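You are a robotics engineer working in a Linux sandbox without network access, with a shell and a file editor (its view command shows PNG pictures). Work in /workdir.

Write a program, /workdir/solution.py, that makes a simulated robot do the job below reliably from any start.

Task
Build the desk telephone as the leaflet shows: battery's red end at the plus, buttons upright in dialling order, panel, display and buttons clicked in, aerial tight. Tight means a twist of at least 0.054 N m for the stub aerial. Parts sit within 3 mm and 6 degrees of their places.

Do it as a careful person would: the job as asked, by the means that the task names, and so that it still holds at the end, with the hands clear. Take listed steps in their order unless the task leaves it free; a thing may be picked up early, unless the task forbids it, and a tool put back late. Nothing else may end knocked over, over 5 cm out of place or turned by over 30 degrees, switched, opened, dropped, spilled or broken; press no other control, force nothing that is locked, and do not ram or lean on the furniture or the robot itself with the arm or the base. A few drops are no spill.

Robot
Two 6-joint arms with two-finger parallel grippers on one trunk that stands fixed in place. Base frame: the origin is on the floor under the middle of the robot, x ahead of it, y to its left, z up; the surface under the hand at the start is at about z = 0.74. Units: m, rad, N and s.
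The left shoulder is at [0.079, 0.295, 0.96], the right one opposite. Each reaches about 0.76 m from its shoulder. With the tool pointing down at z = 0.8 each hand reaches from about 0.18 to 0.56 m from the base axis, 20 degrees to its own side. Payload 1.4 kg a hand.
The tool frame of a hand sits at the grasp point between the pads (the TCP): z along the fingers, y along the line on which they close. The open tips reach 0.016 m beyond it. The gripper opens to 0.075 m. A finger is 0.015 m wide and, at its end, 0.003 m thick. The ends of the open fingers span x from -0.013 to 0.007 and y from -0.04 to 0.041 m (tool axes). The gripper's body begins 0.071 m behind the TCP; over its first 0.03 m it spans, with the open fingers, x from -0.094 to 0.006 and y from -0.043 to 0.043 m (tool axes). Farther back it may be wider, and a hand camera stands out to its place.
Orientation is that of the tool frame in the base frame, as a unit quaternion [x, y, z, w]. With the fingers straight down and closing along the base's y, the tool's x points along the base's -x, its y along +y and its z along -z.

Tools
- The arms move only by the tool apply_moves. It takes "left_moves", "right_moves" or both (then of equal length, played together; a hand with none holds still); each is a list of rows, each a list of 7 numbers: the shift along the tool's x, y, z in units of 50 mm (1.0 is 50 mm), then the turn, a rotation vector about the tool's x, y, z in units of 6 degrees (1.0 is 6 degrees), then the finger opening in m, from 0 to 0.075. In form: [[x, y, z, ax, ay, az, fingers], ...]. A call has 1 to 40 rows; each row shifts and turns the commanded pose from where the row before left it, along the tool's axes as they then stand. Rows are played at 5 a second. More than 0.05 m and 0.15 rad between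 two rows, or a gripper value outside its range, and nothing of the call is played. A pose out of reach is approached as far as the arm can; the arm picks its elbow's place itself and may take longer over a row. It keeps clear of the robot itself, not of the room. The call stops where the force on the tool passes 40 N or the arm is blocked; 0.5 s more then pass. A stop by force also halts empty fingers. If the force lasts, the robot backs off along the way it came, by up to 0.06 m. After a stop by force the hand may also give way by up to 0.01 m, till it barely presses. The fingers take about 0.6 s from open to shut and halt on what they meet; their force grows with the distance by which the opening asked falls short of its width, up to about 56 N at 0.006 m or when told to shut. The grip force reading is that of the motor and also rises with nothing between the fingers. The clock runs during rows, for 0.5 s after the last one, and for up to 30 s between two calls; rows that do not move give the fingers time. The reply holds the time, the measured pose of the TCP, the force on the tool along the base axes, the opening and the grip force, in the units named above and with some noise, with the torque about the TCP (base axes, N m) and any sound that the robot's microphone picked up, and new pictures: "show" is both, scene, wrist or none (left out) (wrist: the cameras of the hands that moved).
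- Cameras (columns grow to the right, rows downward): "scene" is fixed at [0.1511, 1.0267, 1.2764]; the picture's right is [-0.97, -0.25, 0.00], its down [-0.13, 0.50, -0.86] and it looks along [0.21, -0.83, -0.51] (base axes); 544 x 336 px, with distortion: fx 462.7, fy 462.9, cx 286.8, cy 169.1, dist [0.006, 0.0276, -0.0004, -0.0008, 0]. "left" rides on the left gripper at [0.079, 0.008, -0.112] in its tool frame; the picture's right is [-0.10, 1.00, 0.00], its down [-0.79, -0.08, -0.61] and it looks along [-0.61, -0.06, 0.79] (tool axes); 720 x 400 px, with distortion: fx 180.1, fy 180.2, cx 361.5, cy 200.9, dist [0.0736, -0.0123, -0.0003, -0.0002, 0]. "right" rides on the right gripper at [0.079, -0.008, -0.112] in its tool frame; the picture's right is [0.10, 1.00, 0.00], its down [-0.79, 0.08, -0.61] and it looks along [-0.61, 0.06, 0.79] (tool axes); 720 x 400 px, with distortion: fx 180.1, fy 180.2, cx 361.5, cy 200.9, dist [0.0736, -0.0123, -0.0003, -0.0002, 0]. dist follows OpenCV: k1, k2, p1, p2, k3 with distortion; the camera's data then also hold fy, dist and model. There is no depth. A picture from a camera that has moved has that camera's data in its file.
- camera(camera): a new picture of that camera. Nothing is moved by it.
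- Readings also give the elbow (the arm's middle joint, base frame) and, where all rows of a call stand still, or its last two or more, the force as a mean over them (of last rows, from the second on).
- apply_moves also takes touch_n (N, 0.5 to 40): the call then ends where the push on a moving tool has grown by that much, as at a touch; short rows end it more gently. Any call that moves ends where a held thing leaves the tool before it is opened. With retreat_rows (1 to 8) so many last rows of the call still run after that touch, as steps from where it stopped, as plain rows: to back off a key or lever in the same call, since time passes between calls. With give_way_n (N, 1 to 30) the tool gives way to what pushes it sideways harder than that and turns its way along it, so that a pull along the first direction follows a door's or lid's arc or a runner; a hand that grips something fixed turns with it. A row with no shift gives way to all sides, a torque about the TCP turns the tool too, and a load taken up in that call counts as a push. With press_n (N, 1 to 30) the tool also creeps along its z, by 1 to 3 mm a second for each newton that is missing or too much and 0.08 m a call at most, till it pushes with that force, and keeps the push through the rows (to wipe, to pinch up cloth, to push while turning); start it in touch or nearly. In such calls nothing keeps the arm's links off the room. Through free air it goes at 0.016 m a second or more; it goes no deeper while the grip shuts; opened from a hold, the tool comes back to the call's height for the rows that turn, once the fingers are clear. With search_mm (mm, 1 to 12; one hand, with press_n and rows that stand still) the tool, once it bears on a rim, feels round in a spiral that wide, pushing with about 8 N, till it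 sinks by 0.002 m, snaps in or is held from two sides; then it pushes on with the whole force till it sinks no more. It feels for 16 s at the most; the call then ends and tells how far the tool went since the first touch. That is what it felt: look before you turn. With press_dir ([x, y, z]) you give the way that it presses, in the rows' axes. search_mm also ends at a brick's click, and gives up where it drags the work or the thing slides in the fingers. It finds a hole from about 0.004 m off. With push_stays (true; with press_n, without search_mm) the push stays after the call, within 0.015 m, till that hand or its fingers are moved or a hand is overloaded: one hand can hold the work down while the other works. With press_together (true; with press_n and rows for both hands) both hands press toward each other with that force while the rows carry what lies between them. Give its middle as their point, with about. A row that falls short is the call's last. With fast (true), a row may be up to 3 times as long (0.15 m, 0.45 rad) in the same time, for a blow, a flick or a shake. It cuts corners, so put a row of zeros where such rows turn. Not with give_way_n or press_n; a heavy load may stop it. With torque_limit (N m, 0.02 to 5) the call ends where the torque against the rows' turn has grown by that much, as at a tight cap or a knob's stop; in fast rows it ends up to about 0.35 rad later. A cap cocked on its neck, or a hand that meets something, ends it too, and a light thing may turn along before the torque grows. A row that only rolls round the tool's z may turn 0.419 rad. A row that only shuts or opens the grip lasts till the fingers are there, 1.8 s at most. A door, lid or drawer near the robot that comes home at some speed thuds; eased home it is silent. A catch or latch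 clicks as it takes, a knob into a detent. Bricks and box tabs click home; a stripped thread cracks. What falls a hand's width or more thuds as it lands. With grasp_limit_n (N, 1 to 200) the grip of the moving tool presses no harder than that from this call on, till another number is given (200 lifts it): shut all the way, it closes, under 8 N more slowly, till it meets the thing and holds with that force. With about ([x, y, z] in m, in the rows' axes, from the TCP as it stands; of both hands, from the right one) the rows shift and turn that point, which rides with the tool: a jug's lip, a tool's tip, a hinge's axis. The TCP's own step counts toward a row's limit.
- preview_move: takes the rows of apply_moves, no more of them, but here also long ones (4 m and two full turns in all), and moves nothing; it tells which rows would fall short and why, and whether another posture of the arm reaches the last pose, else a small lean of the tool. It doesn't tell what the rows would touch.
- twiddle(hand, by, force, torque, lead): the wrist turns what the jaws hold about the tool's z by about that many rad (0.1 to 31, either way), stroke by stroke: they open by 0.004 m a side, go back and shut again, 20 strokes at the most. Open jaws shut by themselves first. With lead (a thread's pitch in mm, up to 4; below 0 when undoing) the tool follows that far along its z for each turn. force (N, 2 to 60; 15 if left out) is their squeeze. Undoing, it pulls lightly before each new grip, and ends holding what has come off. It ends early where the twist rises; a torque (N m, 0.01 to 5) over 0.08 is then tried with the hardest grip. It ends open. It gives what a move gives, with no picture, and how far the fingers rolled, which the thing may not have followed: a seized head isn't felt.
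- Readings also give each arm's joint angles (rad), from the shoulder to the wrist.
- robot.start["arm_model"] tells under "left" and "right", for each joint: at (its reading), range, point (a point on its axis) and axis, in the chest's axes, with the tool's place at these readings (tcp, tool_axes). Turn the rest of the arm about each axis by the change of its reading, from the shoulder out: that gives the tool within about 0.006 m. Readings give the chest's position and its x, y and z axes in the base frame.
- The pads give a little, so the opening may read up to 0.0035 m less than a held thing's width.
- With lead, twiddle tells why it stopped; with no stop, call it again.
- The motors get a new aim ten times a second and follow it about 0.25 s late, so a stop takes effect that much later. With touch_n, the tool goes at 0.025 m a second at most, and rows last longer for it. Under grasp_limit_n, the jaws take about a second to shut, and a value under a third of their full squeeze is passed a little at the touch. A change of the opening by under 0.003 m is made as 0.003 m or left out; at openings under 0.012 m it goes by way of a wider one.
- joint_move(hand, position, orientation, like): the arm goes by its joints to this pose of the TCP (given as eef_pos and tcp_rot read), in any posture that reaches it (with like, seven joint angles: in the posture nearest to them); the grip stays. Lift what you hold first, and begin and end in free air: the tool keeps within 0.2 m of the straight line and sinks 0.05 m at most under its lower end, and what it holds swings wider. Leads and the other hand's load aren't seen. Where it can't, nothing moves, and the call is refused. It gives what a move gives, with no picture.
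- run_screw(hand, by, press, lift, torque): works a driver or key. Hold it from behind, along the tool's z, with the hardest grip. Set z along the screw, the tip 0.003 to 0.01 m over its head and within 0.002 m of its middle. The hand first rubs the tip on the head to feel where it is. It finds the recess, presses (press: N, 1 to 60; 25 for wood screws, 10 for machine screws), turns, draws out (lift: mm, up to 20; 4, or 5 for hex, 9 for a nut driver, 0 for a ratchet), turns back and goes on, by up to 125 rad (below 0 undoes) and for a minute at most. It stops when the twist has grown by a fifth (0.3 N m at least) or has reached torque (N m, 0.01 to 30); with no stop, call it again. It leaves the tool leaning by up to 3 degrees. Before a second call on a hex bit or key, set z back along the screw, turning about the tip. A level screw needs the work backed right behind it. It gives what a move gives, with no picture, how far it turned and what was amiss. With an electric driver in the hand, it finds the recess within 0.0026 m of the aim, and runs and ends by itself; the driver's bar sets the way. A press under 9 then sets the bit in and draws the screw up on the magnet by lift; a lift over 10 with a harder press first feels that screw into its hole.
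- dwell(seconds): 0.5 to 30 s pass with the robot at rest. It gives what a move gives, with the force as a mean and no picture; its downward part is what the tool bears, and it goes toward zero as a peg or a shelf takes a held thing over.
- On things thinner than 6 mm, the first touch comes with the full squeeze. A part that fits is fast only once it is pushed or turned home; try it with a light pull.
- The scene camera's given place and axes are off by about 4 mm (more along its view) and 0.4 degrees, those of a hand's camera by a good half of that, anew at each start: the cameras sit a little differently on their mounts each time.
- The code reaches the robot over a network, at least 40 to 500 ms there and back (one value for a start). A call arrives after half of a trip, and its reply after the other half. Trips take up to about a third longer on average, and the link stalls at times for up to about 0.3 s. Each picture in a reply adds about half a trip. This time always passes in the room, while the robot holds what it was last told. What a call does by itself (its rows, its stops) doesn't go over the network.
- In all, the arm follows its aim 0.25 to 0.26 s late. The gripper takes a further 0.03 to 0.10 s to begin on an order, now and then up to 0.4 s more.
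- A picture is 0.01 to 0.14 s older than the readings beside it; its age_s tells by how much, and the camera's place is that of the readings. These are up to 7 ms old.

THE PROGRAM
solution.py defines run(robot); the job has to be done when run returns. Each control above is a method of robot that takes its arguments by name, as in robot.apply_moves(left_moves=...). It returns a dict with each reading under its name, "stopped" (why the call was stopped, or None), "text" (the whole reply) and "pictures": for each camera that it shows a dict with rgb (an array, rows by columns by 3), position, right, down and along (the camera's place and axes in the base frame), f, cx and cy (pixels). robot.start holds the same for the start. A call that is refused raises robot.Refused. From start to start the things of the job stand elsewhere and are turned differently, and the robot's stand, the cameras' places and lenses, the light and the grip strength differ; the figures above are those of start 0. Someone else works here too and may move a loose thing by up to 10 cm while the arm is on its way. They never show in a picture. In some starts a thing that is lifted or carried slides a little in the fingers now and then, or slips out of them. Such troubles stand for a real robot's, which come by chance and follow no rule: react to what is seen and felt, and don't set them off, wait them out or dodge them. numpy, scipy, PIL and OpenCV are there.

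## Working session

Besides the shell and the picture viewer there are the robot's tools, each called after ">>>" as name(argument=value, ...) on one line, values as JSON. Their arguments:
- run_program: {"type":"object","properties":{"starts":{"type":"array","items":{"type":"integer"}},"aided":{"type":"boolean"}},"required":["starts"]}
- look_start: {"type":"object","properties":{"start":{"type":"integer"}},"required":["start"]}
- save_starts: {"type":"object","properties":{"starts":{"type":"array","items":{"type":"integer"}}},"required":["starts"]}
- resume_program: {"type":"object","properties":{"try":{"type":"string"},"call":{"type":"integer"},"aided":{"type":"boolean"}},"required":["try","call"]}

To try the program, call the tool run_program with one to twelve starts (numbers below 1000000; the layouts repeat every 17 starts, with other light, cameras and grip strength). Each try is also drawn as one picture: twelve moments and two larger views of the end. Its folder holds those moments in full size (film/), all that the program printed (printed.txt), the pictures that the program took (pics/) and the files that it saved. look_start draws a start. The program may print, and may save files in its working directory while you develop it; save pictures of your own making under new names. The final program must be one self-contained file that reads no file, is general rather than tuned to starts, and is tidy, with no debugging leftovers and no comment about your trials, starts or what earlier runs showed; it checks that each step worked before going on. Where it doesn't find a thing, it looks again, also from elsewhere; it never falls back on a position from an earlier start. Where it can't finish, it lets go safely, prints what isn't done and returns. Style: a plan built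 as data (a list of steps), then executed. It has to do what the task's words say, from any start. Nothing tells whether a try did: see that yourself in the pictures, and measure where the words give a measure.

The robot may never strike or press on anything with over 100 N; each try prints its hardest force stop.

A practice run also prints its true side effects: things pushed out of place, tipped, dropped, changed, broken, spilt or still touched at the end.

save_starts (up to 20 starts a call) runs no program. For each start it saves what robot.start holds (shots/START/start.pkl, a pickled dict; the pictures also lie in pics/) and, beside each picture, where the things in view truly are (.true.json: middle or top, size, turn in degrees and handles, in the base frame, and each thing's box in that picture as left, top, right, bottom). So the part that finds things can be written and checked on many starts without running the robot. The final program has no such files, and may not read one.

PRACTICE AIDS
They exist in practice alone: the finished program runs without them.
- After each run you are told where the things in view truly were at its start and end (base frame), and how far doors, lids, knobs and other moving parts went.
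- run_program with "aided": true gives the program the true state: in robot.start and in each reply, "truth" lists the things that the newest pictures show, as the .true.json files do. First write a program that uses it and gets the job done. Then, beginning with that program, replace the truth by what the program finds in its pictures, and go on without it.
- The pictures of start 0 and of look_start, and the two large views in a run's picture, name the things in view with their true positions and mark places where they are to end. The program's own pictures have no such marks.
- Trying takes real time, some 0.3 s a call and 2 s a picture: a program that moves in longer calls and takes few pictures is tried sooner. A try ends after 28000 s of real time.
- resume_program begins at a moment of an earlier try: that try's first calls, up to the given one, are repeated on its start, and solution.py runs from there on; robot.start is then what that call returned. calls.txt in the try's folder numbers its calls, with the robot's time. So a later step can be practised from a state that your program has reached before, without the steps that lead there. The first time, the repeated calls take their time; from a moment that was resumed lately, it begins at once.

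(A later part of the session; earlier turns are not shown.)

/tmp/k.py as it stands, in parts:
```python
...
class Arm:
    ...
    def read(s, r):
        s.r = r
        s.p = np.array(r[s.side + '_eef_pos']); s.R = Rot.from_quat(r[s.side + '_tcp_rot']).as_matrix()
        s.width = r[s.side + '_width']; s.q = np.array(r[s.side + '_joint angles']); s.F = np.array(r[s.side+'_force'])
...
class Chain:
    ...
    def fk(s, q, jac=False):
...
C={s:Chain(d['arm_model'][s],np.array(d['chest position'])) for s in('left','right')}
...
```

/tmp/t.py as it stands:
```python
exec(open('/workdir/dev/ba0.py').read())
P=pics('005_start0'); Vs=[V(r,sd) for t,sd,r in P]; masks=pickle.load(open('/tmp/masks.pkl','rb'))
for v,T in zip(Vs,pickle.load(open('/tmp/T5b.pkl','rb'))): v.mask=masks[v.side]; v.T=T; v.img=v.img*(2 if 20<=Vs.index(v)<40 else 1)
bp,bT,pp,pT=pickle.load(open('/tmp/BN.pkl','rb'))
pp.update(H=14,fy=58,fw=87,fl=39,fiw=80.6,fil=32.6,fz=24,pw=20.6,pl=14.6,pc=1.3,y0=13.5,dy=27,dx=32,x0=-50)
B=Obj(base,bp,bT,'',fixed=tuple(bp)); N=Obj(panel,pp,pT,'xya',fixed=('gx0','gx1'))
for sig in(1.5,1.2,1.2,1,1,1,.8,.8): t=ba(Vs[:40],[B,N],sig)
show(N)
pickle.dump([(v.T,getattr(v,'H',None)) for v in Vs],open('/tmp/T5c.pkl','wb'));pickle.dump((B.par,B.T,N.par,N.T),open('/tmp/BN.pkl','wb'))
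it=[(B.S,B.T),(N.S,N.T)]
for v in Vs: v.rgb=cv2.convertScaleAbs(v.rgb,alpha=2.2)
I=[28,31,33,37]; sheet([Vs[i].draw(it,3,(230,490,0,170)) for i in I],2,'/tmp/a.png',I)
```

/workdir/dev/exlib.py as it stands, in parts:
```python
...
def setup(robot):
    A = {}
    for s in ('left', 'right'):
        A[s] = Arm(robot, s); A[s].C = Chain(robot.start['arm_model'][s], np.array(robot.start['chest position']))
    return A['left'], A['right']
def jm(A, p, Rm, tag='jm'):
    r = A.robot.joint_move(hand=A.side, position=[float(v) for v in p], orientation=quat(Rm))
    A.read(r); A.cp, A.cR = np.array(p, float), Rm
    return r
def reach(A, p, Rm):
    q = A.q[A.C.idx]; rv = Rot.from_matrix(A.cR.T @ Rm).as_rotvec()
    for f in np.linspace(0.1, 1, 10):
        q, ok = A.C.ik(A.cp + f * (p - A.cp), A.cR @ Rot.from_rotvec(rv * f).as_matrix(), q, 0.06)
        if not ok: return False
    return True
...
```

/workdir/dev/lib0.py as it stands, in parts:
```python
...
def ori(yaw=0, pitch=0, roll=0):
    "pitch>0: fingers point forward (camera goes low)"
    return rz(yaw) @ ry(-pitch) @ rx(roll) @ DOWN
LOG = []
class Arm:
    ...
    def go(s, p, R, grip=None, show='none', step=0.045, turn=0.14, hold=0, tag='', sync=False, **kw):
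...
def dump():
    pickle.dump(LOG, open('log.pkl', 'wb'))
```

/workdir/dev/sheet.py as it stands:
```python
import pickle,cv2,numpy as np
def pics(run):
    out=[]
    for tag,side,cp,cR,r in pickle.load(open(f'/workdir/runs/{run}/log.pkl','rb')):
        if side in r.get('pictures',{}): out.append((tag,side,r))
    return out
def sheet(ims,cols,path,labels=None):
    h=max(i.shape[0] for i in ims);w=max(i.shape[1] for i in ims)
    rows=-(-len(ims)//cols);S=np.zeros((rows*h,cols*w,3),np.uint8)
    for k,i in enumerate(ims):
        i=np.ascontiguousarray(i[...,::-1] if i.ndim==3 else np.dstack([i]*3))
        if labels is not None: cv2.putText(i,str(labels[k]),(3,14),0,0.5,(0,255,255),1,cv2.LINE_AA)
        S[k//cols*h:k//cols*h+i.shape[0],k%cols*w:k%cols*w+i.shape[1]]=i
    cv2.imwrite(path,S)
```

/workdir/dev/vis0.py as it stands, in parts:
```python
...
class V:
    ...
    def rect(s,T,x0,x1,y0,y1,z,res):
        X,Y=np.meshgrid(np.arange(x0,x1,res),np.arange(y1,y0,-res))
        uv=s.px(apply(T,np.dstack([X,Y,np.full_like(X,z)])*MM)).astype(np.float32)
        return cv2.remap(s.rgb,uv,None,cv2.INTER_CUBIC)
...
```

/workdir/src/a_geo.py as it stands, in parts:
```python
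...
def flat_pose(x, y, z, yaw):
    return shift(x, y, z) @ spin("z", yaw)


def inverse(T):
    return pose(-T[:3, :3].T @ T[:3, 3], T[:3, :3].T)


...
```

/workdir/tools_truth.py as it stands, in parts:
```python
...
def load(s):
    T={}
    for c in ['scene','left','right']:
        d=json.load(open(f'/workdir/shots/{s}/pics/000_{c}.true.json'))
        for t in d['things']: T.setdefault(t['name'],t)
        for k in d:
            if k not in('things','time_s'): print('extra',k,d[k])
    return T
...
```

View /tmp/a.png

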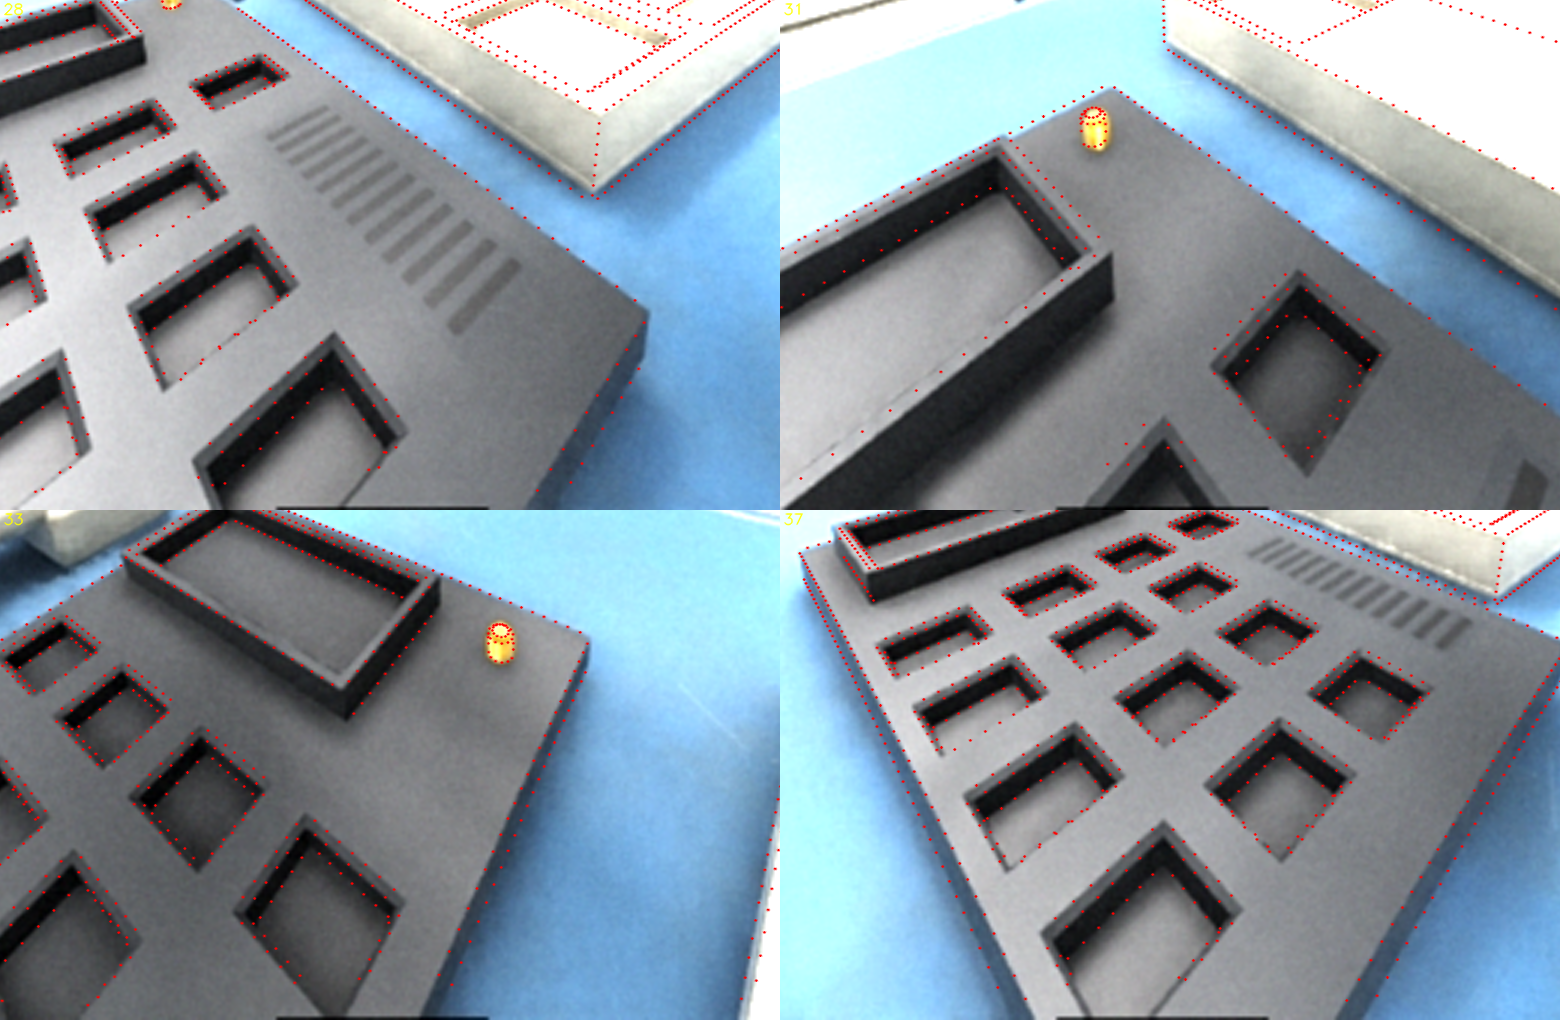

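```bash
cd /workdir/dev; sed -i 's/fy=58,fw=87,fl=39,fiw=80.6,fil=32.6/fy=57,fx=-13,fw=88,fl=40,fiw=80.8,fil=32.8/' /tmp/t.py; python3 /tmp/t.py; cat > /tmp/arm2.py <<'E'
exec(open('/tmp/arm.py').read().split('def res')[0])
np.set_printoptions(precision=2,linewidth=200)
for v,(T,H) in zip(Vs,TH):
    Tt=T@inverse(inverse(v.tool)@v.T0); g=gap(Tt,v.tool); J=C.fk(v.q,True)[2]
    print(v.q, 'tcp err',g[:3]*1e3,g[3:]/DEG,' tool-axes',v.tool[:3,:3].T@g[3:]/DEG,'dq',np.linalg.solve(J,g)/DEG)
E
python3 /tmp/arm2.py
```

```text
H=13.93(0.02) z0=4.52(0.07) x0=-49.97(0.02) dx=31.97(0.01) y0=13.93(0.02) dy=26.95(0.01) pw=20.51(0.01) pl=14.54(0.01) pc=1.20(0.01) pd=6.79(0.02) fx=-13.40(0.03) fy=56.55(0.03) fw=87.55(0.07) fl=40.74(0.05) fz=24.51(0.04) fiw=81.89(0.06) fil=32.61(0.05) tx=49.96(0.03) ty=74.03(0.04) tr=2.96(0.02) tz=20.95(0.05) | T [364.256 329.68  746.   ] -89.76704033222452
[ 0.     8.008  4.728  0.552 -0.015  0.   ] [0.    1.549 0.245 0.349 0.115 0.   ]
[0.42 0.68 1.51 0.95 1.57 0.41] tcp err [ 8.47  7.87 -4.47] [2.82 2.01 1.73]  tool-axes [-2.81  2.04 -1.72] dq [-0.92  4.   -5.35  4.35  1.76  0.81]
[ 0.53  0.61  1.51  1.02  1.57 -0.24] tcp err [ 9.1   5.58 -5.12] [3.21 1.79 1.94]  tool-axes [-1.03  3.53 -1.95] dq [-0.76  4.59 -5.62  4.2   1.85  1.18]
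[ 0.63  0.57  1.71  0.87  1.57 -0.93] tcp err [ 6.09  4.85 -5.16] [3.61 1.69 1.99]  tool-axes [ 1.66  3.62 -2.01] dq [-0.43  4.28 -4.96  4.17  1.91  1.57]
[ 0.53  0.61  1.51  1.02  1.57 -0.26] tcp err [ 8.69  4.14 -4.45] [3.17 1.69 1.6 ]  tool-axes [-1.04  3.45 -1.58] dq [-0.52  4.51 -5.65  4.22  1.87  1.07]
[0.42 0.69 1.5  0.96 1.57 0.41] tcp err [ 8.15  7.64 -4.61] [2.91 2.08 1.62]  tool-axes [-2.88  2.12 -1.62] dq [-0.85  4.09 -5.46  4.47  1.8   0.78]
[0.35 0.53 1.64 0.97 1.57 1.12] tcp err [ 5.34 10.22 -6.98] [2.73 2.25 1.56]  tool-axes [-3.53 -0.3  -1.56] dq [-0.99  3.26 -3.45  3.25  1.8   0.58]
[0.3  0.42 1.94 0.79 1.57 1.86] tcp err [-0.42 11.01 -8.18] [2.74 2.52 1.61]  tool-axes [-2.54 -2.71 -1.61] dq [-0.77  2.33 -1.86  2.74  1.87  0.84]
[0.35 0.52 1.66 0.96 1.57 1.14] tcp err [ 6.29 11.78 -6.26] [2.72 2.14 1.97]  tool-axes [-3.44 -0.46 -1.95] dq [-1.25  3.1  -3.39  3.23  1.84  0.7 ]
[ 0.66  0.26  2.39 -0.19  1.56 -0.02] tcp err [ 12.58   7.59 -10.13] [2.75 2.43 2.56]  tool-axes [-2.08  3.62 -1.61] dq [-1.64  3.76 -4.36  4.2   1.11  0.28]
[0.62 0.46 1.93 0.46 1.76 0.58] tcp err [10.58 10.67 -5.88] [2.81 1.66 1.95]  tool-axes [-3.3   1.66 -0.88] dq [-1.6   3.31 -4.    3.66  1.38 -0.06]
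[0.67 0.44 1.98 0.6  2.07 1.32] tcp err [10.33 16.62 -2.77] [2.86 0.95 1.81]  tool-axes [-3.33 -1.09 -0.18] dq [-2.35  2.06 -2.3   2.34  1.58 -0.85]
[ 0.51  0.47  2.06 -0.07  1.46 -0.13] tcp err [ 9.16  3.83 -9.54] [2.31 2.93 2.31]  tool-axes [-1.43  3.72 -1.83] dq [-0.51  3.51 -5.16  5.21  1.58  1.03]
[0.5  0.71 1.52 0.59 1.73 0.47] tcp err [ 6.08  7.51 -3.72] [1.83 1.94 1.33]  tool-axes [-2.17  1.95 -0.63] dq [-0.91  2.84 -4.45  4.23  0.78  0.19]
[0.54 0.68 1.6  0.67 2.05 1.17] tcp err [ 8.11 15.27 -4.08] [2.59 1.51 1.87]  tool-axes [-3.5  -0.46 -0.16] dq [-1.69  2.64 -3.6   3.53  1.46 -0.12]
[ 0.31  0.39  2.19 -0.1   1.33 -0.3 ] tcp err [ 7.53  1.4  -9.66] [1.68 3.7  2.35]  tool-axes [-0.69  3.92 -2.49] dq [ 0.07  3.72 -5.21  5.12  1.84  1.68]
[0.33 0.59 1.72 0.48 1.67 0.3 ] tcp err [ 6.75  5.49 -6.18] [1.87 2.71 1.95]  tool-axes [-2.42  2.7  -1.2 ] dq [-0.56  3.88 -5.46  4.84  1.32  1.  ]
[0.36 0.54 1.83 0.49 2.02 0.99] tcp err [ 6.59 12.37 -4.24] [1.69 2.3  2.27]  tool-axes [-3.53  0.69 -0.6 ] dq [-1.59  3.05 -4.3   4.2   0.93  0.5 ]
[ 0.41  0.13  2.56 -0.22  1.4  -0.22] tcp err [ 9.2   3.85 -9.49] [1.87 3.22 2.55]  tool-axes [-1.15  3.68 -2.34] dq [-0.65  4.19 -4.34  3.63  1.51  1.24]
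[0.41 0.33 2.13 0.34 1.7  0.38] tcp err [ 8.12  7.3  -5.92] [2.12 2.32 1.96]  tool-axes [-2.66  2.33 -1.12] dq [-1.11  3.68 -4.15  3.51  1.22  0.48]
[0.46 0.29 2.21 0.4  2.04 1.1 ] tcp err [ 7.13 13.78 -3.82] [2.24 1.66 1.95]  tool-axes [-3.38 -0.17 -0.31] dq [-2.09  2.59 -2.66  2.34  1.19 -0.48]
[-0.07  0.5   1.81  0.82  1.57 -0.05] tcp err [ 5.62 -0.12 -4.26] [1.   3.06 1.85]  tool-axes [-1.06  3.05 -1.84] dq [ 0.41  4.15 -4.84  3.69  1.23  2.24]
[ 0.04  0.35  1.9   0.89  1.57 -0.73] tcp err [ 4.83 -2.83 -3.94] [1.62 2.97 1.96]  tool-axes [ 0.91  3.26 -1.96] dq [ 0.99  4.27 -4.38  3.14  1.51  2.94]
[ 0.12  0.28  2.14  0.73  1.57 -1.44] tcp err [ 0.14 -3.13 -5.09] [1.78 3.08 2.03]  tool-axes [ 3.06  1.79 -2.05] dq [ 1.32  3.83 -3.36  2.8   1.36  3.36]
[ 0.04  0.34  1.91  0.87  1.57 -0.75] tcp err [ 4.89 -4.21 -3.76] [1.65 2.99 1.66]  tool-axes [ 0.96  3.29 -1.65] dq [ 1.28  4.28 -4.41  3.19  1.55  2.92]
[-0.06  0.51  1.8   0.84  1.57 -0.07] tcp err [ 4.99 -0.35 -4.1 ] [1.02 3.25 1.7 ]  tool-axes [-0.98  3.26 -1.7 ] dq [ 0.45  4.19 -4.91  3.89  1.22  2.15]
[-0.18  0.41  1.82  0.91  1.57  0.59] tcp err [ 2.96  1.49 -5.63] [0.58 3.48 1.54]  tool-axes [-2.86  2.08 -1.53] dq [ 0.26  3.9  -3.9   3.32  1.21  1.79]
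[-0.29  0.38  2.01  0.77  1.57  1.27] tcp err [-2.32 -0.06 -6.85] [0.16 3.47 1.59]  tool-axes [-3.47 -0.11 -1.59] dq [ 0.41  2.75 -2.14  2.66  1.14  2.01]
[-0.18  0.41  1.82  0.9   1.57  0.61] tcp err [ 3.09  2.76 -5.06] [0.53 3.29 1.9 ]  tool-axes [-2.74  1.92 -1.88] dq [-0.01  3.72 -3.82  3.24  1.14  1.88]
[-0.03  0.02  2.65 -0.08  1.14 -0.59] tcp err [ 6.12 -3.7  -8.52] [0.2  4.05 2.43]  tool-axes [ 0.3   3.24 -3.43] dq [ 1.76  4.47 -3.6   1.59  2.47  3.75]
[0.06 0.19 2.33 0.27 1.58 0.05] tcp err [ 5.63  2.6  -6.33] [0.72 3.11 2.32]  tool-axes [-1.47  3.1  -1.95] dq [-0.12  4.18 -4.09  3.07  1.27  1.87]
[0.07 0.12 2.46 0.18 1.92 0.69] tcp err [ 3.21  7.04 -5.86] [0.64 2.69 2.15]  tool-axes [-2.97  1.68 -0.79] dq [-1.06  3.62 -3.23  2.65  0.82  0.9 ]
[-0.02  0.31  2.29 -0.03  1.14 -0.58] tcp err [ 5.32 -5.12 -8.99] [-0.19  3.96  2.39]  tool-axes [ 0.5   2.96 -3.53] dq [ 1.31  3.47 -3.95  3.01  1.92  3.48]
[0.05 0.48 1.91 0.39 1.58 0.04] tcp err [ 5.25  2.37 -6.41] [0.66 3.13 2.29]  tool-axes [-1.4   3.12 -1.94] dq [-0.06  3.84 -4.97  4.3   1.26  1.91]
[0.05 0.41 2.07 0.28 1.91 0.68] tcp err [ 2.67  6.78 -6.09] [0.63 2.67 2.12]  tool-axes [-2.94  1.66 -0.77] dq [-0.71  3.1  -3.76  3.75  0.99  1.18]
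[-0.26  0.35  2.21  0.12  1.02 -0.82] tcp err [ 5.23 -8.98 -7.91] [-0.87  4.26  2.17]  tool-axes [ 1.2   2.77 -3.8 ] dq [ 2.17  3.03 -3.53  2.56  2.18  4.4 ]
[-0.17  0.49  1.89  0.41  1.51 -0.16] tcp err [ 4.2  -1.52 -7.06] [-0.27  3.42  2.31]  tool-axes [-0.54  3.41 -2.27] dq [ 0.57  3.81 -4.83  4.27  1.29  2.59]
[-0.17  0.41  2.07  0.21  1.82  0.46] tcp err [ 2.    1.73 -7.7 ] [-0.42  2.9   2.17]  tool-axes [-2.38  2.52 -1.14] dq [ 0.05  3.29 -3.91  4.05  1.05  2.02]
[-0.36  0.08  2.55  0.11  0.98 -0.93] tcp err [  5.69 -10.52  -7.58] [-1.26  4.22  2.09]  tool-axes [ 1.44  2.49 -3.94] dq [ 3.33  3.32 -2.48  0.3   2.42  5.84]
[-0.21  0.21  2.31  0.27  1.49 -0.21] tcp err [ 4.46 -2.58 -7.2 ] [-0.46  3.45  2.31]  tool-axes [-0.37  3.44 -2.35] dq [ 0.98  4.12 -3.89  3.01  1.41  3.  ]
[-0.23  0.12  2.46  0.09  1.78  0.4 ] tcp err [ 2.75 -0.67 -7.9 ] [-0.69  2.99  2.01]  tool-axes [-2.18  2.75 -1.1 ] dq [ 0.58  3.88 -3.38  3.07  1.19  2.36]
```

```bash
cd /workdir/dev; cat > /tmp/t2.py <<'E'
exec(open('/workdir/dev/ba0.py').read())
P=pics('005_start0'); Vs=[V(r,sd) for t,sd,r in P]
for v,T in zip(Vs,pickle.load(open('/tmp/T5c.pkl','rb'))): v.T=T[0]
W=flat_pose(0,0,.746,-90)
def grid(im,x0,x1,y0,y1,res,st=50):
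    im=im.copy()
    for x in range(-1000,1000,st):
        u=int((x-x0)/res); cv2.line(im,(u,0),(u,8),(255,0,0),1); cv2.putText(im,str(x),(u-8,20),0,0.35,(255,0,0))
        u=int((y1-x)/res); cv2.line(im,(0,u),(8,u),(255,0,0),1); cv2.putText(im,str(x),(10,u+4),0,0.35,(255,0,0))
    return im
R=(-620,420,170,620)
ims=[grid(Vs[i].rect(W,*R,0,.75),*R,.75) for i in (1,25)]
sheet(ims,1,'/tmp/a.png')
E
python3 /tmp/t2.py
```

```text
(no output)
```

View /tmp/a.png

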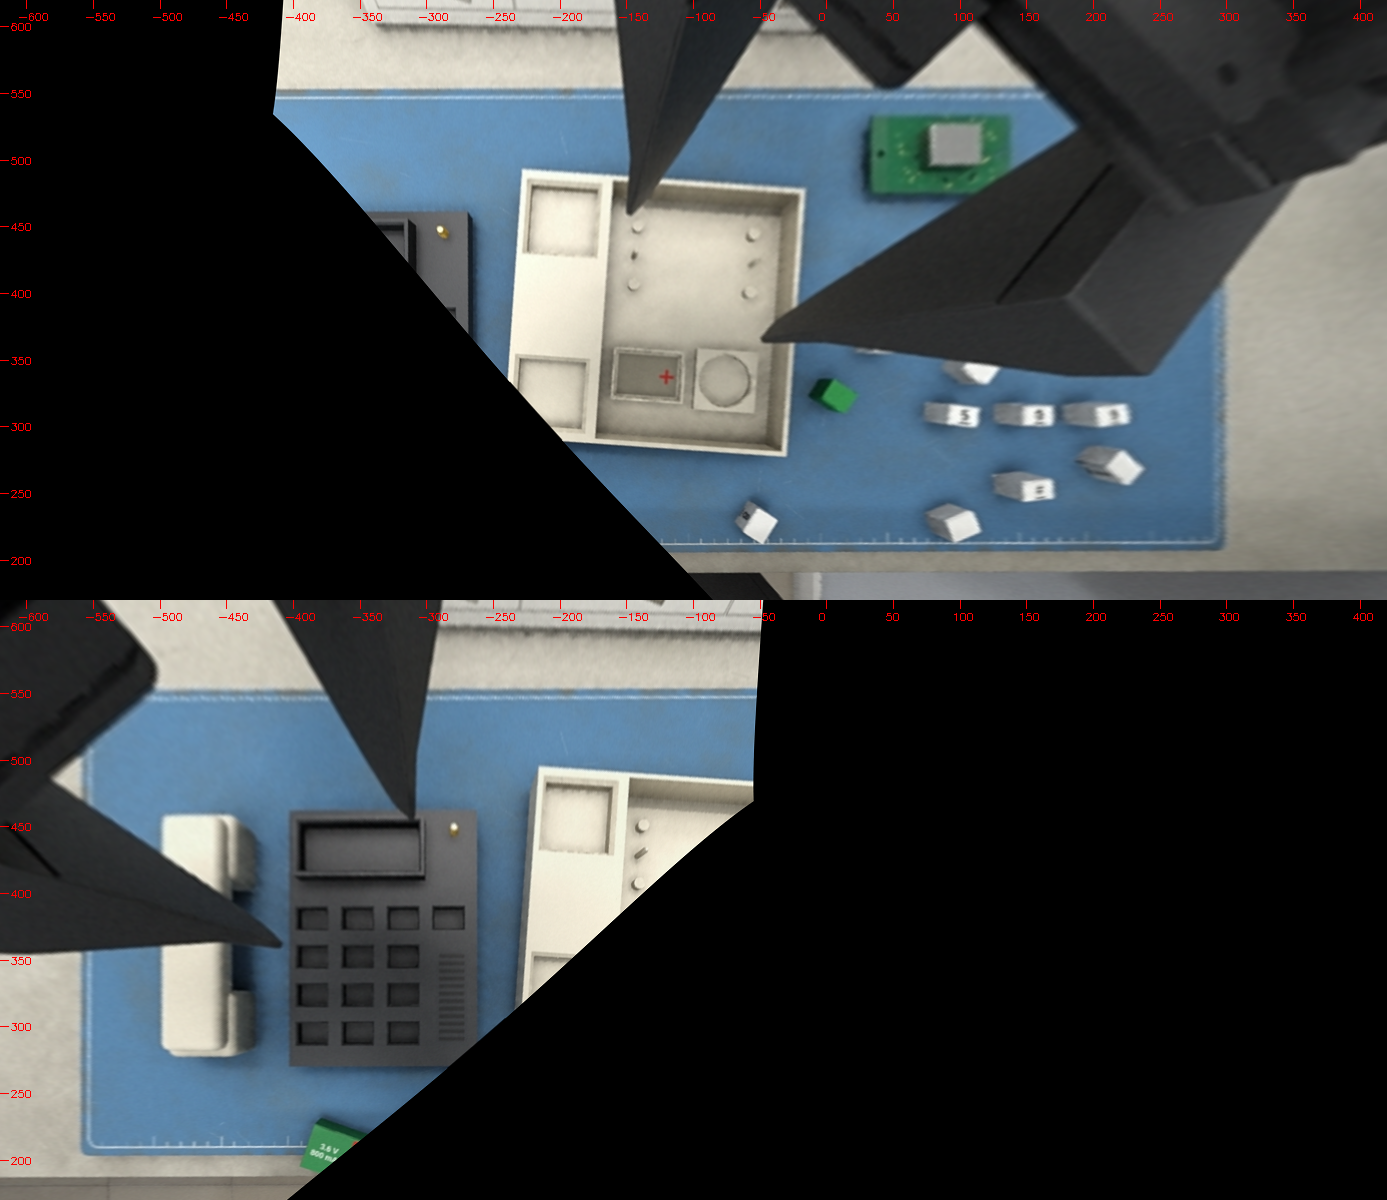

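```bash
cd /workdir/dev; cat > /tmp/t2.py <<'E'
exec(open('/workdir/dev/ba0.py').read())
P=pics('005_start0'); Vs=[V(r,sd) for t,sd,r in P]
def z(i,x0=220,x1=510,y0=150,y1=290,s=5):
    im=(255*(Vs[i].rgb[y0:y1,x0:x1]/255)**0.6).astype(np.uint8); im=cv2.resize(im,None,fx=s,fy=s,interpolation=cv2.INTER_CUBIC)
    for x in range(x0,x1,10): u=int((x-x0+.5)*s); cv2.line(im,(u,0),(u,8),(255,0,0)); cv2.putText(im,str(x),(u-10,20),0,.35,(255,0,0))
    for y in range(y0,y1,10): u=int((y-y0+.5)*s); cv2.line(im,(0,u),(8,u),(255,0,0)); cv2.putText(im,str(y),(10,u+4),0,.35,(255,0,0))
    return im
print([v.w for v in Vs[91:]])
sheet([z(91),z(94)],1,'/tmp/a.png')
E
python3 /tmp/t2.py
```

```text
[0.075, 0.05, 0.03, 0.02, 0.0099, 0.0]
```

View /tmp/a.png

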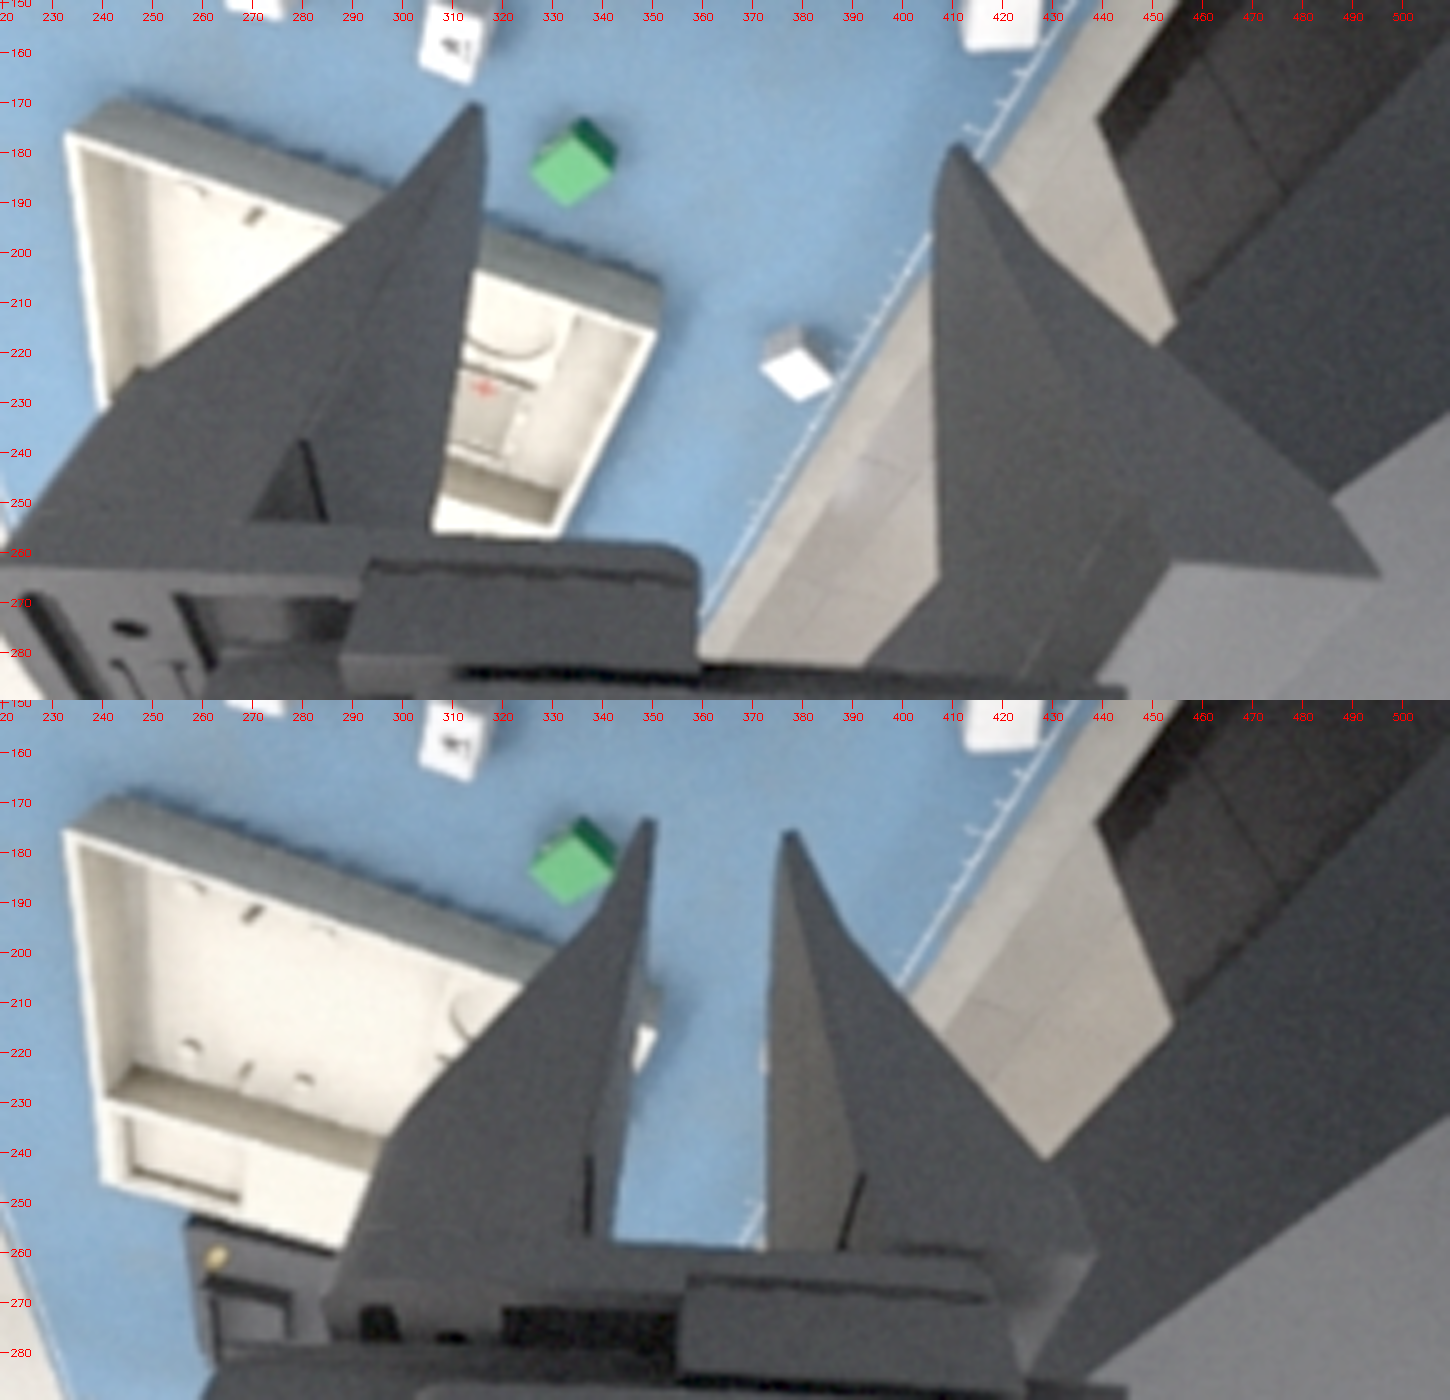

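```bash
cd /workdir; cat > dev/ex4.py <<'E'
def run(robot):
    L, R = setup(robot)
    def both(tag):
        r = robot.apply_moves(left_moves=[[0]*6+[L.grip]]*5, right_moves=[[0]*6+[R.grip]]*5, show='both'); L.read(r); R.read(r); LOG.append((tag,'left',L.cp,L.cR,r))
    def say(A, tag, r): print(tag, 't', r['t'], 'p', A.p, 'p-cp', (A.p-A.cp)*1e3, 'F', A.F, r['stopped'], [l for l in r['text'].split('\n') if not l.startswith(('left_','right_','chest','t:'))])
    try:
        jm(R, [0.33, -0.10, 0.88], ori(0)); jm(L, [0.33, 0.20, 0.95], ori(0))
        L.go([0.33, 0.04, 0.93], ori(-80, 55))
        for yaw, g in [(0, 0.0), (0, 0.05), (-60, 0.05), (45, 0.03), (90, 0.03), (130, 0.03)]:
            R.go([0.33, -0.03, 0.85], ori(yaw), grip=g); both('grip %d' % yaw)
        R.go([0.33, -0.15, 0.88], ori(0), grip=0)
        L.go([0.33, 0.20, 0.95], ori(0))
        # low views of the panel's edge
        for p, yaw in [((0.50, 0.30, 0.81), 60), ((0.50, 0.36, 0.81), 75), ((0.47, 0.45, 0.82), 40)]:
            if reach(L, np.array(p), ori(yaw, 40)): L.go(p, ori(yaw, 40), show='wrist', hold=5, tag='low')
        L.go([0.33, 0.30, 0.95], ori(0))
        # contact tests on the bare mat
        for p, Rm in [((0.33, -0.27, 0.78), ori(0)), ((0.46, -0.17, 0.78), ori(20, 25))]:
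            R.go(np.array(p) + [0, 0, .05], Rm); R.go(p, Rm, hold=5)
            r = R.go(R.cp - [0, 0, 0.04], Rm, touch_n=3, step=0.004, tag='touch'); say(R, 'touch', r)
            for i in range(2): r = R.go(R.cp, Rm, hold=3, tag='after'); say(R, 'after', r)
            r = R.go(R.cp + [0, 0, 0.02], Rm, hold=5, tag='up'); say(R, 'up', r)
            jm(R, p, Rm)
            for dz in (0, 10, 15, 20, 25, 30, 40, 50, 60, 40, 20, 0):
                r = R.go(np.array(p) - [0, 0, dz * 1e-3], Rm, hold=4, step=0.005, tag='push', show='wrist' if dz in (0, 60) else 'none'); say(R, 'push %d' % dz, r)
            R.go(R.cp - [0, 0, 0.012], Rm)
            r = R.go(R.cp, Rm, hold=25, press_n=15, tag='press'); say(R, 'press', r)
            r = R.go(R.cp, Rm, hold=5, tag='after'); say(R, 'after', r)
            r = R.go(R.cp + [0, 0, 0.03], Rm, hold=5, tag='up'); say(R, 'up', r)
            jm(R, np.array(p) + [0, 0, .05], Rm)
    finally:
        dump()
E
cat dev/lib0.py dev/kin0.py dev/exlib.py dev/ex4.py | sed "s/^        print(tag, s.side.*//" > solution.py
```

```text
(no output)
```

>>> run_program(starts=[0])

```text
start 0: the program ran to its end; ended at 132 s after 69 calls; force stops 4, the hardest at 46 N; side effects: none; picture: runs/006_start0/film.png
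truly, at the start (base frame, m): telephone base middle [0.381, 0.135, 0.758], turned -94.0 degrees; phone cell pack middle [0.211, 0.363, 0.752], turned -109.0 degrees; round loudspeaker middle [0.425, 0.558, 0.753], turned -55.0 degrees; main circuit board middle [0.498, -0.075, 0.759], turned -90.0 degrees; cordless handset middle [0.365, 0.448, 0.764], turned -90.0 degrees; keypad panel middle [0.365, 0.33, 0.758], turned -90.0 degrees; display unit middle [0.509, -0.261, 0.755], turned -55.0 degrees; number one button middle [0.273, -0.199, 0.753], turned -132.0 degrees; number two button middle [0.344, -0.098, 0.753], turned 53.0 degrees; number three button middle [0.231, -0.085, 0.753], turned -68.0 degrees; number four button middle [0.364, -0.175, 0.753], turned 78.0 degrees; number five button middle [0.31, -0.082, 0.754], turned -97.0 degrees; number six button middle [0.414, -0.03, 0.754], turned -82.0 degrees; call button middle [0.324, 0.002, 0.753], turned 57.0 degrees; number seven button middle [0.38, -0.123, 0.753], turned 91.0 degrees; number eight button middle [0.232, 0.058, 0.753], turned 148.0 degrees
truly, at the end (base frame, m): telephone base middle [0.381, 0.135, 0.758], turned -94.0 degrees; phone cell pack middle [0.211, 0.363, 0.752], turned -109.0 degrees; round loudspeaker middle [0.425, 0.558, 0.753], turned -55.0 degrees; main circuit board middle [0.498, -0.075, 0.759], turned -90.0 degrees; cordless handset middle [0.365, 0.448, 0.764], turned -90.0 degrees; keypad panel middle [0.365, 0.33, 0.758], turned -90.0 degrees; display unit middle [0.509, -0.261, 0.755], turned -55.0 degrees; number one button middle [0.273, -0.199, 0.753], turned -132.0 degrees; number two button middle [0.344, -0.098, 0.753], turned 53.0 degrees; number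 three button middle [0.231, -0.085, 0.753], turned -68.0 degrees; number four button middle [0.364, -0.175, 0.753], turned 78.0 degrees; number five button middle [0.31, -0.082, 0.754], turned -97.0 degrees; number six button middle [0.414, -0.03, 0.754], turned -82.0 degrees; call button middle [0.324, 0.002, 0.753], turned 57.0 degrees; number seven button middle [0.38, -0.123, 0.753], turned 91.0 degrees; number eight button middle [0.232, 0.058, 0.753], turned 148.0 degrees
out the tool's z of: [2.094, -2.094]", 'stops so far: 2, the hardest at 45 N']
push 40 t 109.9 p [ 0.4591 -0.1708  0.7647] p-cp [-0.9 -0.8 24.7] F [-5.  -0.8 15.8] stopped in row 4 (right hand): the force on the tool passed its limit at 43 N (the readings are from after the stop); the commanded pose is now the measured one ["right joints allow a turn about the tool's z of: [2.094, -2.094]", 'stops so far: 3, the hardest at 45 N', 'stopped in row 4 (right hand): the force on the tool passed its limit at 43 N (the readings are from after the stop); the commanded pose is now the measured one']
push 50 t 112.0 p [ 0.4573 -0.1716  0.7597] p-cp [-2.7 -1.6 29.7] F [-5.8 -1.4 31. ] None ["right joints allow a turn about the tool's z of: [2.094, -2.094]", 'stops so far: 3, the hardest at 45 N']
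push 60 t 113.3 p [ 0.4591 -0.1707  0.7646] p-cp [-0.9 -0.7 44.6] F [-6.2 -1.8 16.1] stopped in row 3 (right hand): the force on the tool passed its limit at 46 N (the readings are from after the stop); the commanded pose is now the measured one ["right joints allow a turn about the tool's z of: [2.094, -2.094]", 'stops so far: 4, the hardest at 46 N', 'stopped in row 3 (right hand): the force on the tool passed its limit at 46 N (the readings are from after the stop); the commanded pose is now the measured one']
push 40 t 115.8 p [ 0.4573 -0.1706  0.7762] p-cp [-2.7 -0.6 36.2] F [-0.1  0.3 -2. ] None ["right joints allow a turn about the tool's z of: [2.094, -2.094]", 'stops so far: 4, the hardest at 46 N']
push 20 t 118.3 p [ 0.4575 -0.1709  0.7945] p-cp [-2.5 -0.9 34.5] F [ 0.  -0.5 -1.6] None ["right joints allow a turn about the tool's z of: [2.094, -2.094]", 'stops so far: 4, the hardest at 46 N']
push 0 t 120.8 p [ 0.4584 -0.1705  0.8155] p-cp [-1.6 -0.5 35.5] F [ 0.   0.4 -3.2] None ["right joints allow a turn about the tool's z of: [2.094, -2.094]", 'stops so far: 4, the hardest at 46 N']
press t 127.5 p [ 0.4694 -0.1657  0.7645] p-cp [ 9.4  4.3 -3.5] F [-5.3 -1.5 17. ] None ["right joints allow a turn about the tool's z of: [2.094, -2.094]", 'stops so far: 4, the hardest at 46 N']
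after t 129.4 p [ 0.4694 -0.1657  0.7645] p-cp [ 9.4  4.3 -3.5] F [-6.3 -2.3 16.6] None ["right joints allow a turn about the tool's z of: [2.094, -2.094]", 'stops so far: 4, the hardest at 46 N']
up t 131.3 p [ 0.476  -0.1644  0.7881] p-cp [16.   5.6 -9.9] F [ 1.8  0.1 -2.2] None ["right joints allow a turn about the tool's z of: [2.094, -2.094]", 'stops so far: 4, the hardest at 46 N']
```

```bash
cd /workdir; cut -c1-250 runs/006_start0/printed.txt; cd dev; python3 -c "
from sheet import *
P=pics('006_start0')
def cr(i,s=2.5,x0=250,x1=470,y1=200): 
    t,sd,r=P[i];return cv2.resize((255*(r['pictures'][sd]['rgb'][:y1,x0:x1]/255)**.7).astype(np.uint8)[::-1,::-1],None,fx=s,fy=s,interpolation=cv2.INTER_CUBIC)
I=range(9);sheet([cr(i) for i in I],3,'/tmp/a.png',I)
"
```

```text
touch t 45.2 p [ 0.3528 -0.1489  0.7613] p-cp [ 22.8 121.1  21.3] F [1.6 1.  6. ] stopped in row 2 (right hand): the force on the tool changed by as much as was asked; the commanded pose now lies on the row's line, as far along as the tool got ["righ
after t 46.6 p [ 0.3528 -0.1489  0.7614] p-cp [ 22.8 121.1  21.4] F [0.2 0.  4.7] None ["right joints allow a turn about the tool's z of: [1.92, -2.269]"]
after t 48.1 p [ 0.3527 -0.1489  0.7614] p-cp [ 22.7 121.1  21.4] F [0.7 0.5 3.7] None ["right joints allow a turn about the tool's z of: [1.92, -2.269]"]
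up t 50.0 p [ 0.3527 -0.1486  0.7784] p-cp [ 22.7 121.4  18.4] F [ 0.3  0.9 -1.8] None ["right joints allow a turn about the tool's z of: [1.92, -2.269]"]
push 0 t 52.7 p [ 0.3284 -0.2705  0.7797] p-cp [-1.6 -0.5 -0.3] F [ 2.4  0.8 -1.1] None ["right joints allow a turn about the tool's z of: [2.094, -2.269]"]
push 10 t 54.9 p [ 0.3299 -0.2704  0.7709] p-cp [-0.1 -0.4  0.9] F [-0.9  0.7  0.8] None ["right joints allow a turn about the tool's z of: [2.094, -2.269]"]
push 15 t 56.7 p [ 0.3304 -0.2698  0.7668] p-cp [0.4 0.2 1.8] F [-0.7  0.   1.2] None ["right joints allow a turn about the tool's z of: [2.094, -2.269]"]
push 20 t 58.6 p [ 0.3303 -0.2698  0.7614] p-cp [0.3 0.2 1.4] F [-0.1 -0.1  1.8] None ["right joints allow a turn about the tool's z of: [2.094, -2.269]"]
push 25 t 60.4 p [ 0.33   -0.2706  0.7601] p-cp [ 0.  -0.6  5.1] F [ 1.   0.  13.5] None ["right joints allow a turn about the tool's z of: [2.094, -2.269]"]
push 30 t 62.3 p [ 0.328  -0.2709  0.7586] p-cp [-2.  -0.9  8.6] F [ 0.9  0.9 26.3] None ["right joints allow a turn about the tool's z of: [2.094, -2.269]"]
push 40 t 64.0 p [ 0.3293 -0.2711  0.7595] p-cp [-0.7 -1.1 19.5] F [ 1.9  0.4 18.4] stopped in row 6 (right hand): the force on the tool passed its limit at 42 N (the readings are from after the stop); the commanded pose is now the measured one ["rig
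push 50 t 66.1 p [ 0.3246 -0.2711  0.755 ] p-cp [-5.4 -1.1 25. ] F [ 2.6 -0.2 34.2] None ["right joints allow a turn about the tool's z of: [1.92, -2.269]", 'stops so far: 1, the hardest at 42 N']
push 60 t 67.2 p [ 0.3293 -0.2708  0.7595] p-cp [-0.7 -0.8 39.5] F [ 3.6 -0.2 19.3] stopped in row 3 (right hand): the force on the tool passed its limit at 45 N (the readings are from after the stop); the commanded pose is now the measured one ["rig
push 40 t 69.7 p [ 0.3249 -0.2712  0.7726] p-cp [-5.1 -1.2 32.6] F [ 1.7 -0.3 -1.3] None ["right joints allow a turn about the tool's z of: [1.92, -2.269]", 'stops so far: 2, the hardest at 45 N']
push 20 t 72.2 p [ 0.3255 -0.271   0.7928] p-cp [-4.5 -1.  32.8] F [-0.1 -0.3 -2. ] None ["right joints allow a turn about the tool's z of: [1.92, -2.269]", 'stops so far: 2, the hardest at 45 N']
push 0 t 74.7 p [ 0.3264 -0.2707  0.8132] p-cp [-3.6 -0.7 33.2] F [ 0.  -0.4 -2.6] None ["right joints allow a turn about the tool's z of: [1.92, -2.269]", 'stops so far: 2, the hardest at 45 N']
press t 81.5 p [ 0.3234 -0.271   0.7598] p-cp [-6.6 -1.  -8.2] F [ 1.6  0.6 15.3] None ["right joints allow a turn about the tool's z of: [1.92, -2.269]", 'stops so far: 2, the hardest at 45 N']
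after t 83.4 p [ 0.3234 -0.271   0.7598] p-cp [-6.6 -1.  -8.2] F [ 2.7  0.2 15.8] None ["right joints allow a turn about the tool's z of: [1.92, -2.269]", 'stops so far: 2, the hardest at 45 N']
up t 85.2 p [ 0.3251 -0.2705  0.7828] p-cp [ -4.9  -0.5 -15.2] F [ 1.9 -0.4 -1.5] None ["right joints allow a turn about the tool's z of: [1.92, -2.269]", 'stops so far: 2, the hardest at 45 N']
touch t 91.7 p [ 0.4596 -0.1701  0.767 ] p-cp [-0.4 -0.1 27. ] F [-3.3 -0.9  0.4] stopped in row 7 (right hand): the force on the tool changed by as much as was asked; the commanded pose now lies on the row's line, as far along as the tool got ["righ
after t 93.2 p [ 0.4598 -0.1706  0.767 ] p-cp [-0.2 -0.6 27. ] F [1.9 0.7 2.2] None ["right joints allow a turn about the tool's z of: [2.094, -2.094]", 'stops so far: 2, the hardest at 45 N']
after t 94.6 p [ 0.4598 -0.1706  0.767 ] p-cp [-0.2 -0.6 27. ] F [3.2 1.1 2.4] None ["right joints allow a turn about the tool's z of: [2.094, -2.094]", 'stops so far: 2, the hardest at 45 N']
up t 96.5 p [ 0.4599 -0.1704  0.7849] p-cp [-0.1 -0.4 24.9] F [ 0.2  0.5 -2.5] None ["right joints allow a turn about the tool's z of: [2.094, -2.094]", 'stops so far: 2, the hardest at 45 N']
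push 0 t 99.0 p [ 0.4587 -0.1702  0.781 ] p-cp [-1.3 -0.2  1. ] F [-0.5  0.4  0.2] None ["right joints allow a turn about the tool's z of: [2.094, -2.094]", 'stops so far: 2, the hardest at 45 N']
push 10 t 101.2 p [ 0.4596 -0.1697  0.7716] p-cp [-0.4  0.3  1.6] F [-0.6  0.4  0.9] None ["right joints allow a turn about the tool's z of: [2.094, -2.094]", 'stops so far: 2, the hardest at 45 N']
push 15 t 103.0 p [ 0.4593 -0.1702  0.7667] p-cp [-0.7 -0.2  1.7] F [-0.2  0.5  1.6] None ["right joints allow a turn about the tool's z of: [2.094, -2.094]", 'stops so far: 2, the hardest at 45 N']
push 20 t 104.9 p [ 0.4594 -0.1706  0.7655] p-cp [-0.6 -0.6  5.5] F [-1.3 -1.4 12.3] None ["right joints allow a turn about the tool's z of: [2.094, -2.094]", 'stops so far: 2, the hardest at 45 N']
push 25 t 106.7 p [ 0.459  -0.1708  0.7636] p-cp [-1.  -0.8  8.6] F [-7.4 -2.8 26.6] None ["right joints allow a turn about the tool's z of: [2.094, -2.094]", 'stops so far: 2, the hardest at 45 N']
push 30 t 108.6 p [ 0.4577 -0.1715  0.7607] p-cp [-2.3 -1.5 10.7] F [-7.5 -2.5 30.2] None ["right joints allow a turn about the tool's z of: [2.094, -2.094]", 'stops so far: 2, the hardest at 45 N']
push 40 t 109.9 p [ 0.4591 -0.1708  0.7647] p-cp [-0.9 -0.8 24.7] F [-5.  -0.8 15.8] stopped in row 4 (right hand): the force on the tool passed its limit at 43 N (the readings are from after the stop); the commanded pose is now the measured one ["ri
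push 50 t 112.0 p [ 0.4573 -0.1716  0.7597] p-cp [-2.7 -1.6 29.7] F [-5.8 -1.4 31. ] None ["right joints allow a turn about the tool's z of: [2.094, -2.094]", 'stops so far: 3, the hardest at 45 N']
push 60 t 113.3 p [ 0.4591 -0.1707  0.7646] p-cp [-0.9 -0.7 44.6] F [-6.2 -1.8 16.1] stopped in row 3 (right hand): the force on the tool passed its limit at 46 N (the readings are from after the stop); the commanded pose is now the measured one ["ri
push 40 t 115.8 p [ 0.4573 -0.1706  0.7762] p-cp [-2.7 -0.6 36.2] F [-0.1  0.3 -2. ] None ["right joints allow a turn about the tool's z of: [2.094, -2.094]", 'stops so far: 4, the hardest at 46 N']
push 20 t 118.3 p [ 0.4575 -0.1709  0.7945] p-cp [-2.5 -0.9 34.5] F [ 0.  -0.5 -1.6] None ["right joints allow a turn about the tool's z of: [2.094, -2.094]", 'stops so far: 4, the hardest at 46 N']
push 0 t 120.8 p [ 0.4584 -0.1705  0.8155] p-cp [-1.6 -0.5 35.5] F [ 0.   0.4 -3.2] None ["right joints allow a turn about the tool's z of: [2.094, -2.094]", 'stops so far: 4, the hardest at 46 N']
press t 127.5 p [ 0.4694 -0.1657  0.7645] p-cp [ 9.4  4.3 -3.5] F [-5.3 -1.5 17. ] None ["right joints allow a turn about the tool's z of: [2.094, -2.094]", 'stops so far: 4, the hardest at 46 N']
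after t 129.4 p [ 0.4694 -0.1657  0.7645] p-cp [ 9.4  4.3 -3.5] F [-6.3 -2.3 16.6] None ["right joints allow a turn about the tool's z of: [2.094, -2.094]", 'stops so far: 4, the hardest at 46 N']
up t 131.3 p [ 0.476  -0.1644  0.7881] p-cp [16.   5.6 -9.9] F [ 1.8  0.1 -2.2] None ["right joints allow a turn about the tool's z of: [2.094, -2.094]", 'stops so far: 4, the hardest at 46 N']
```

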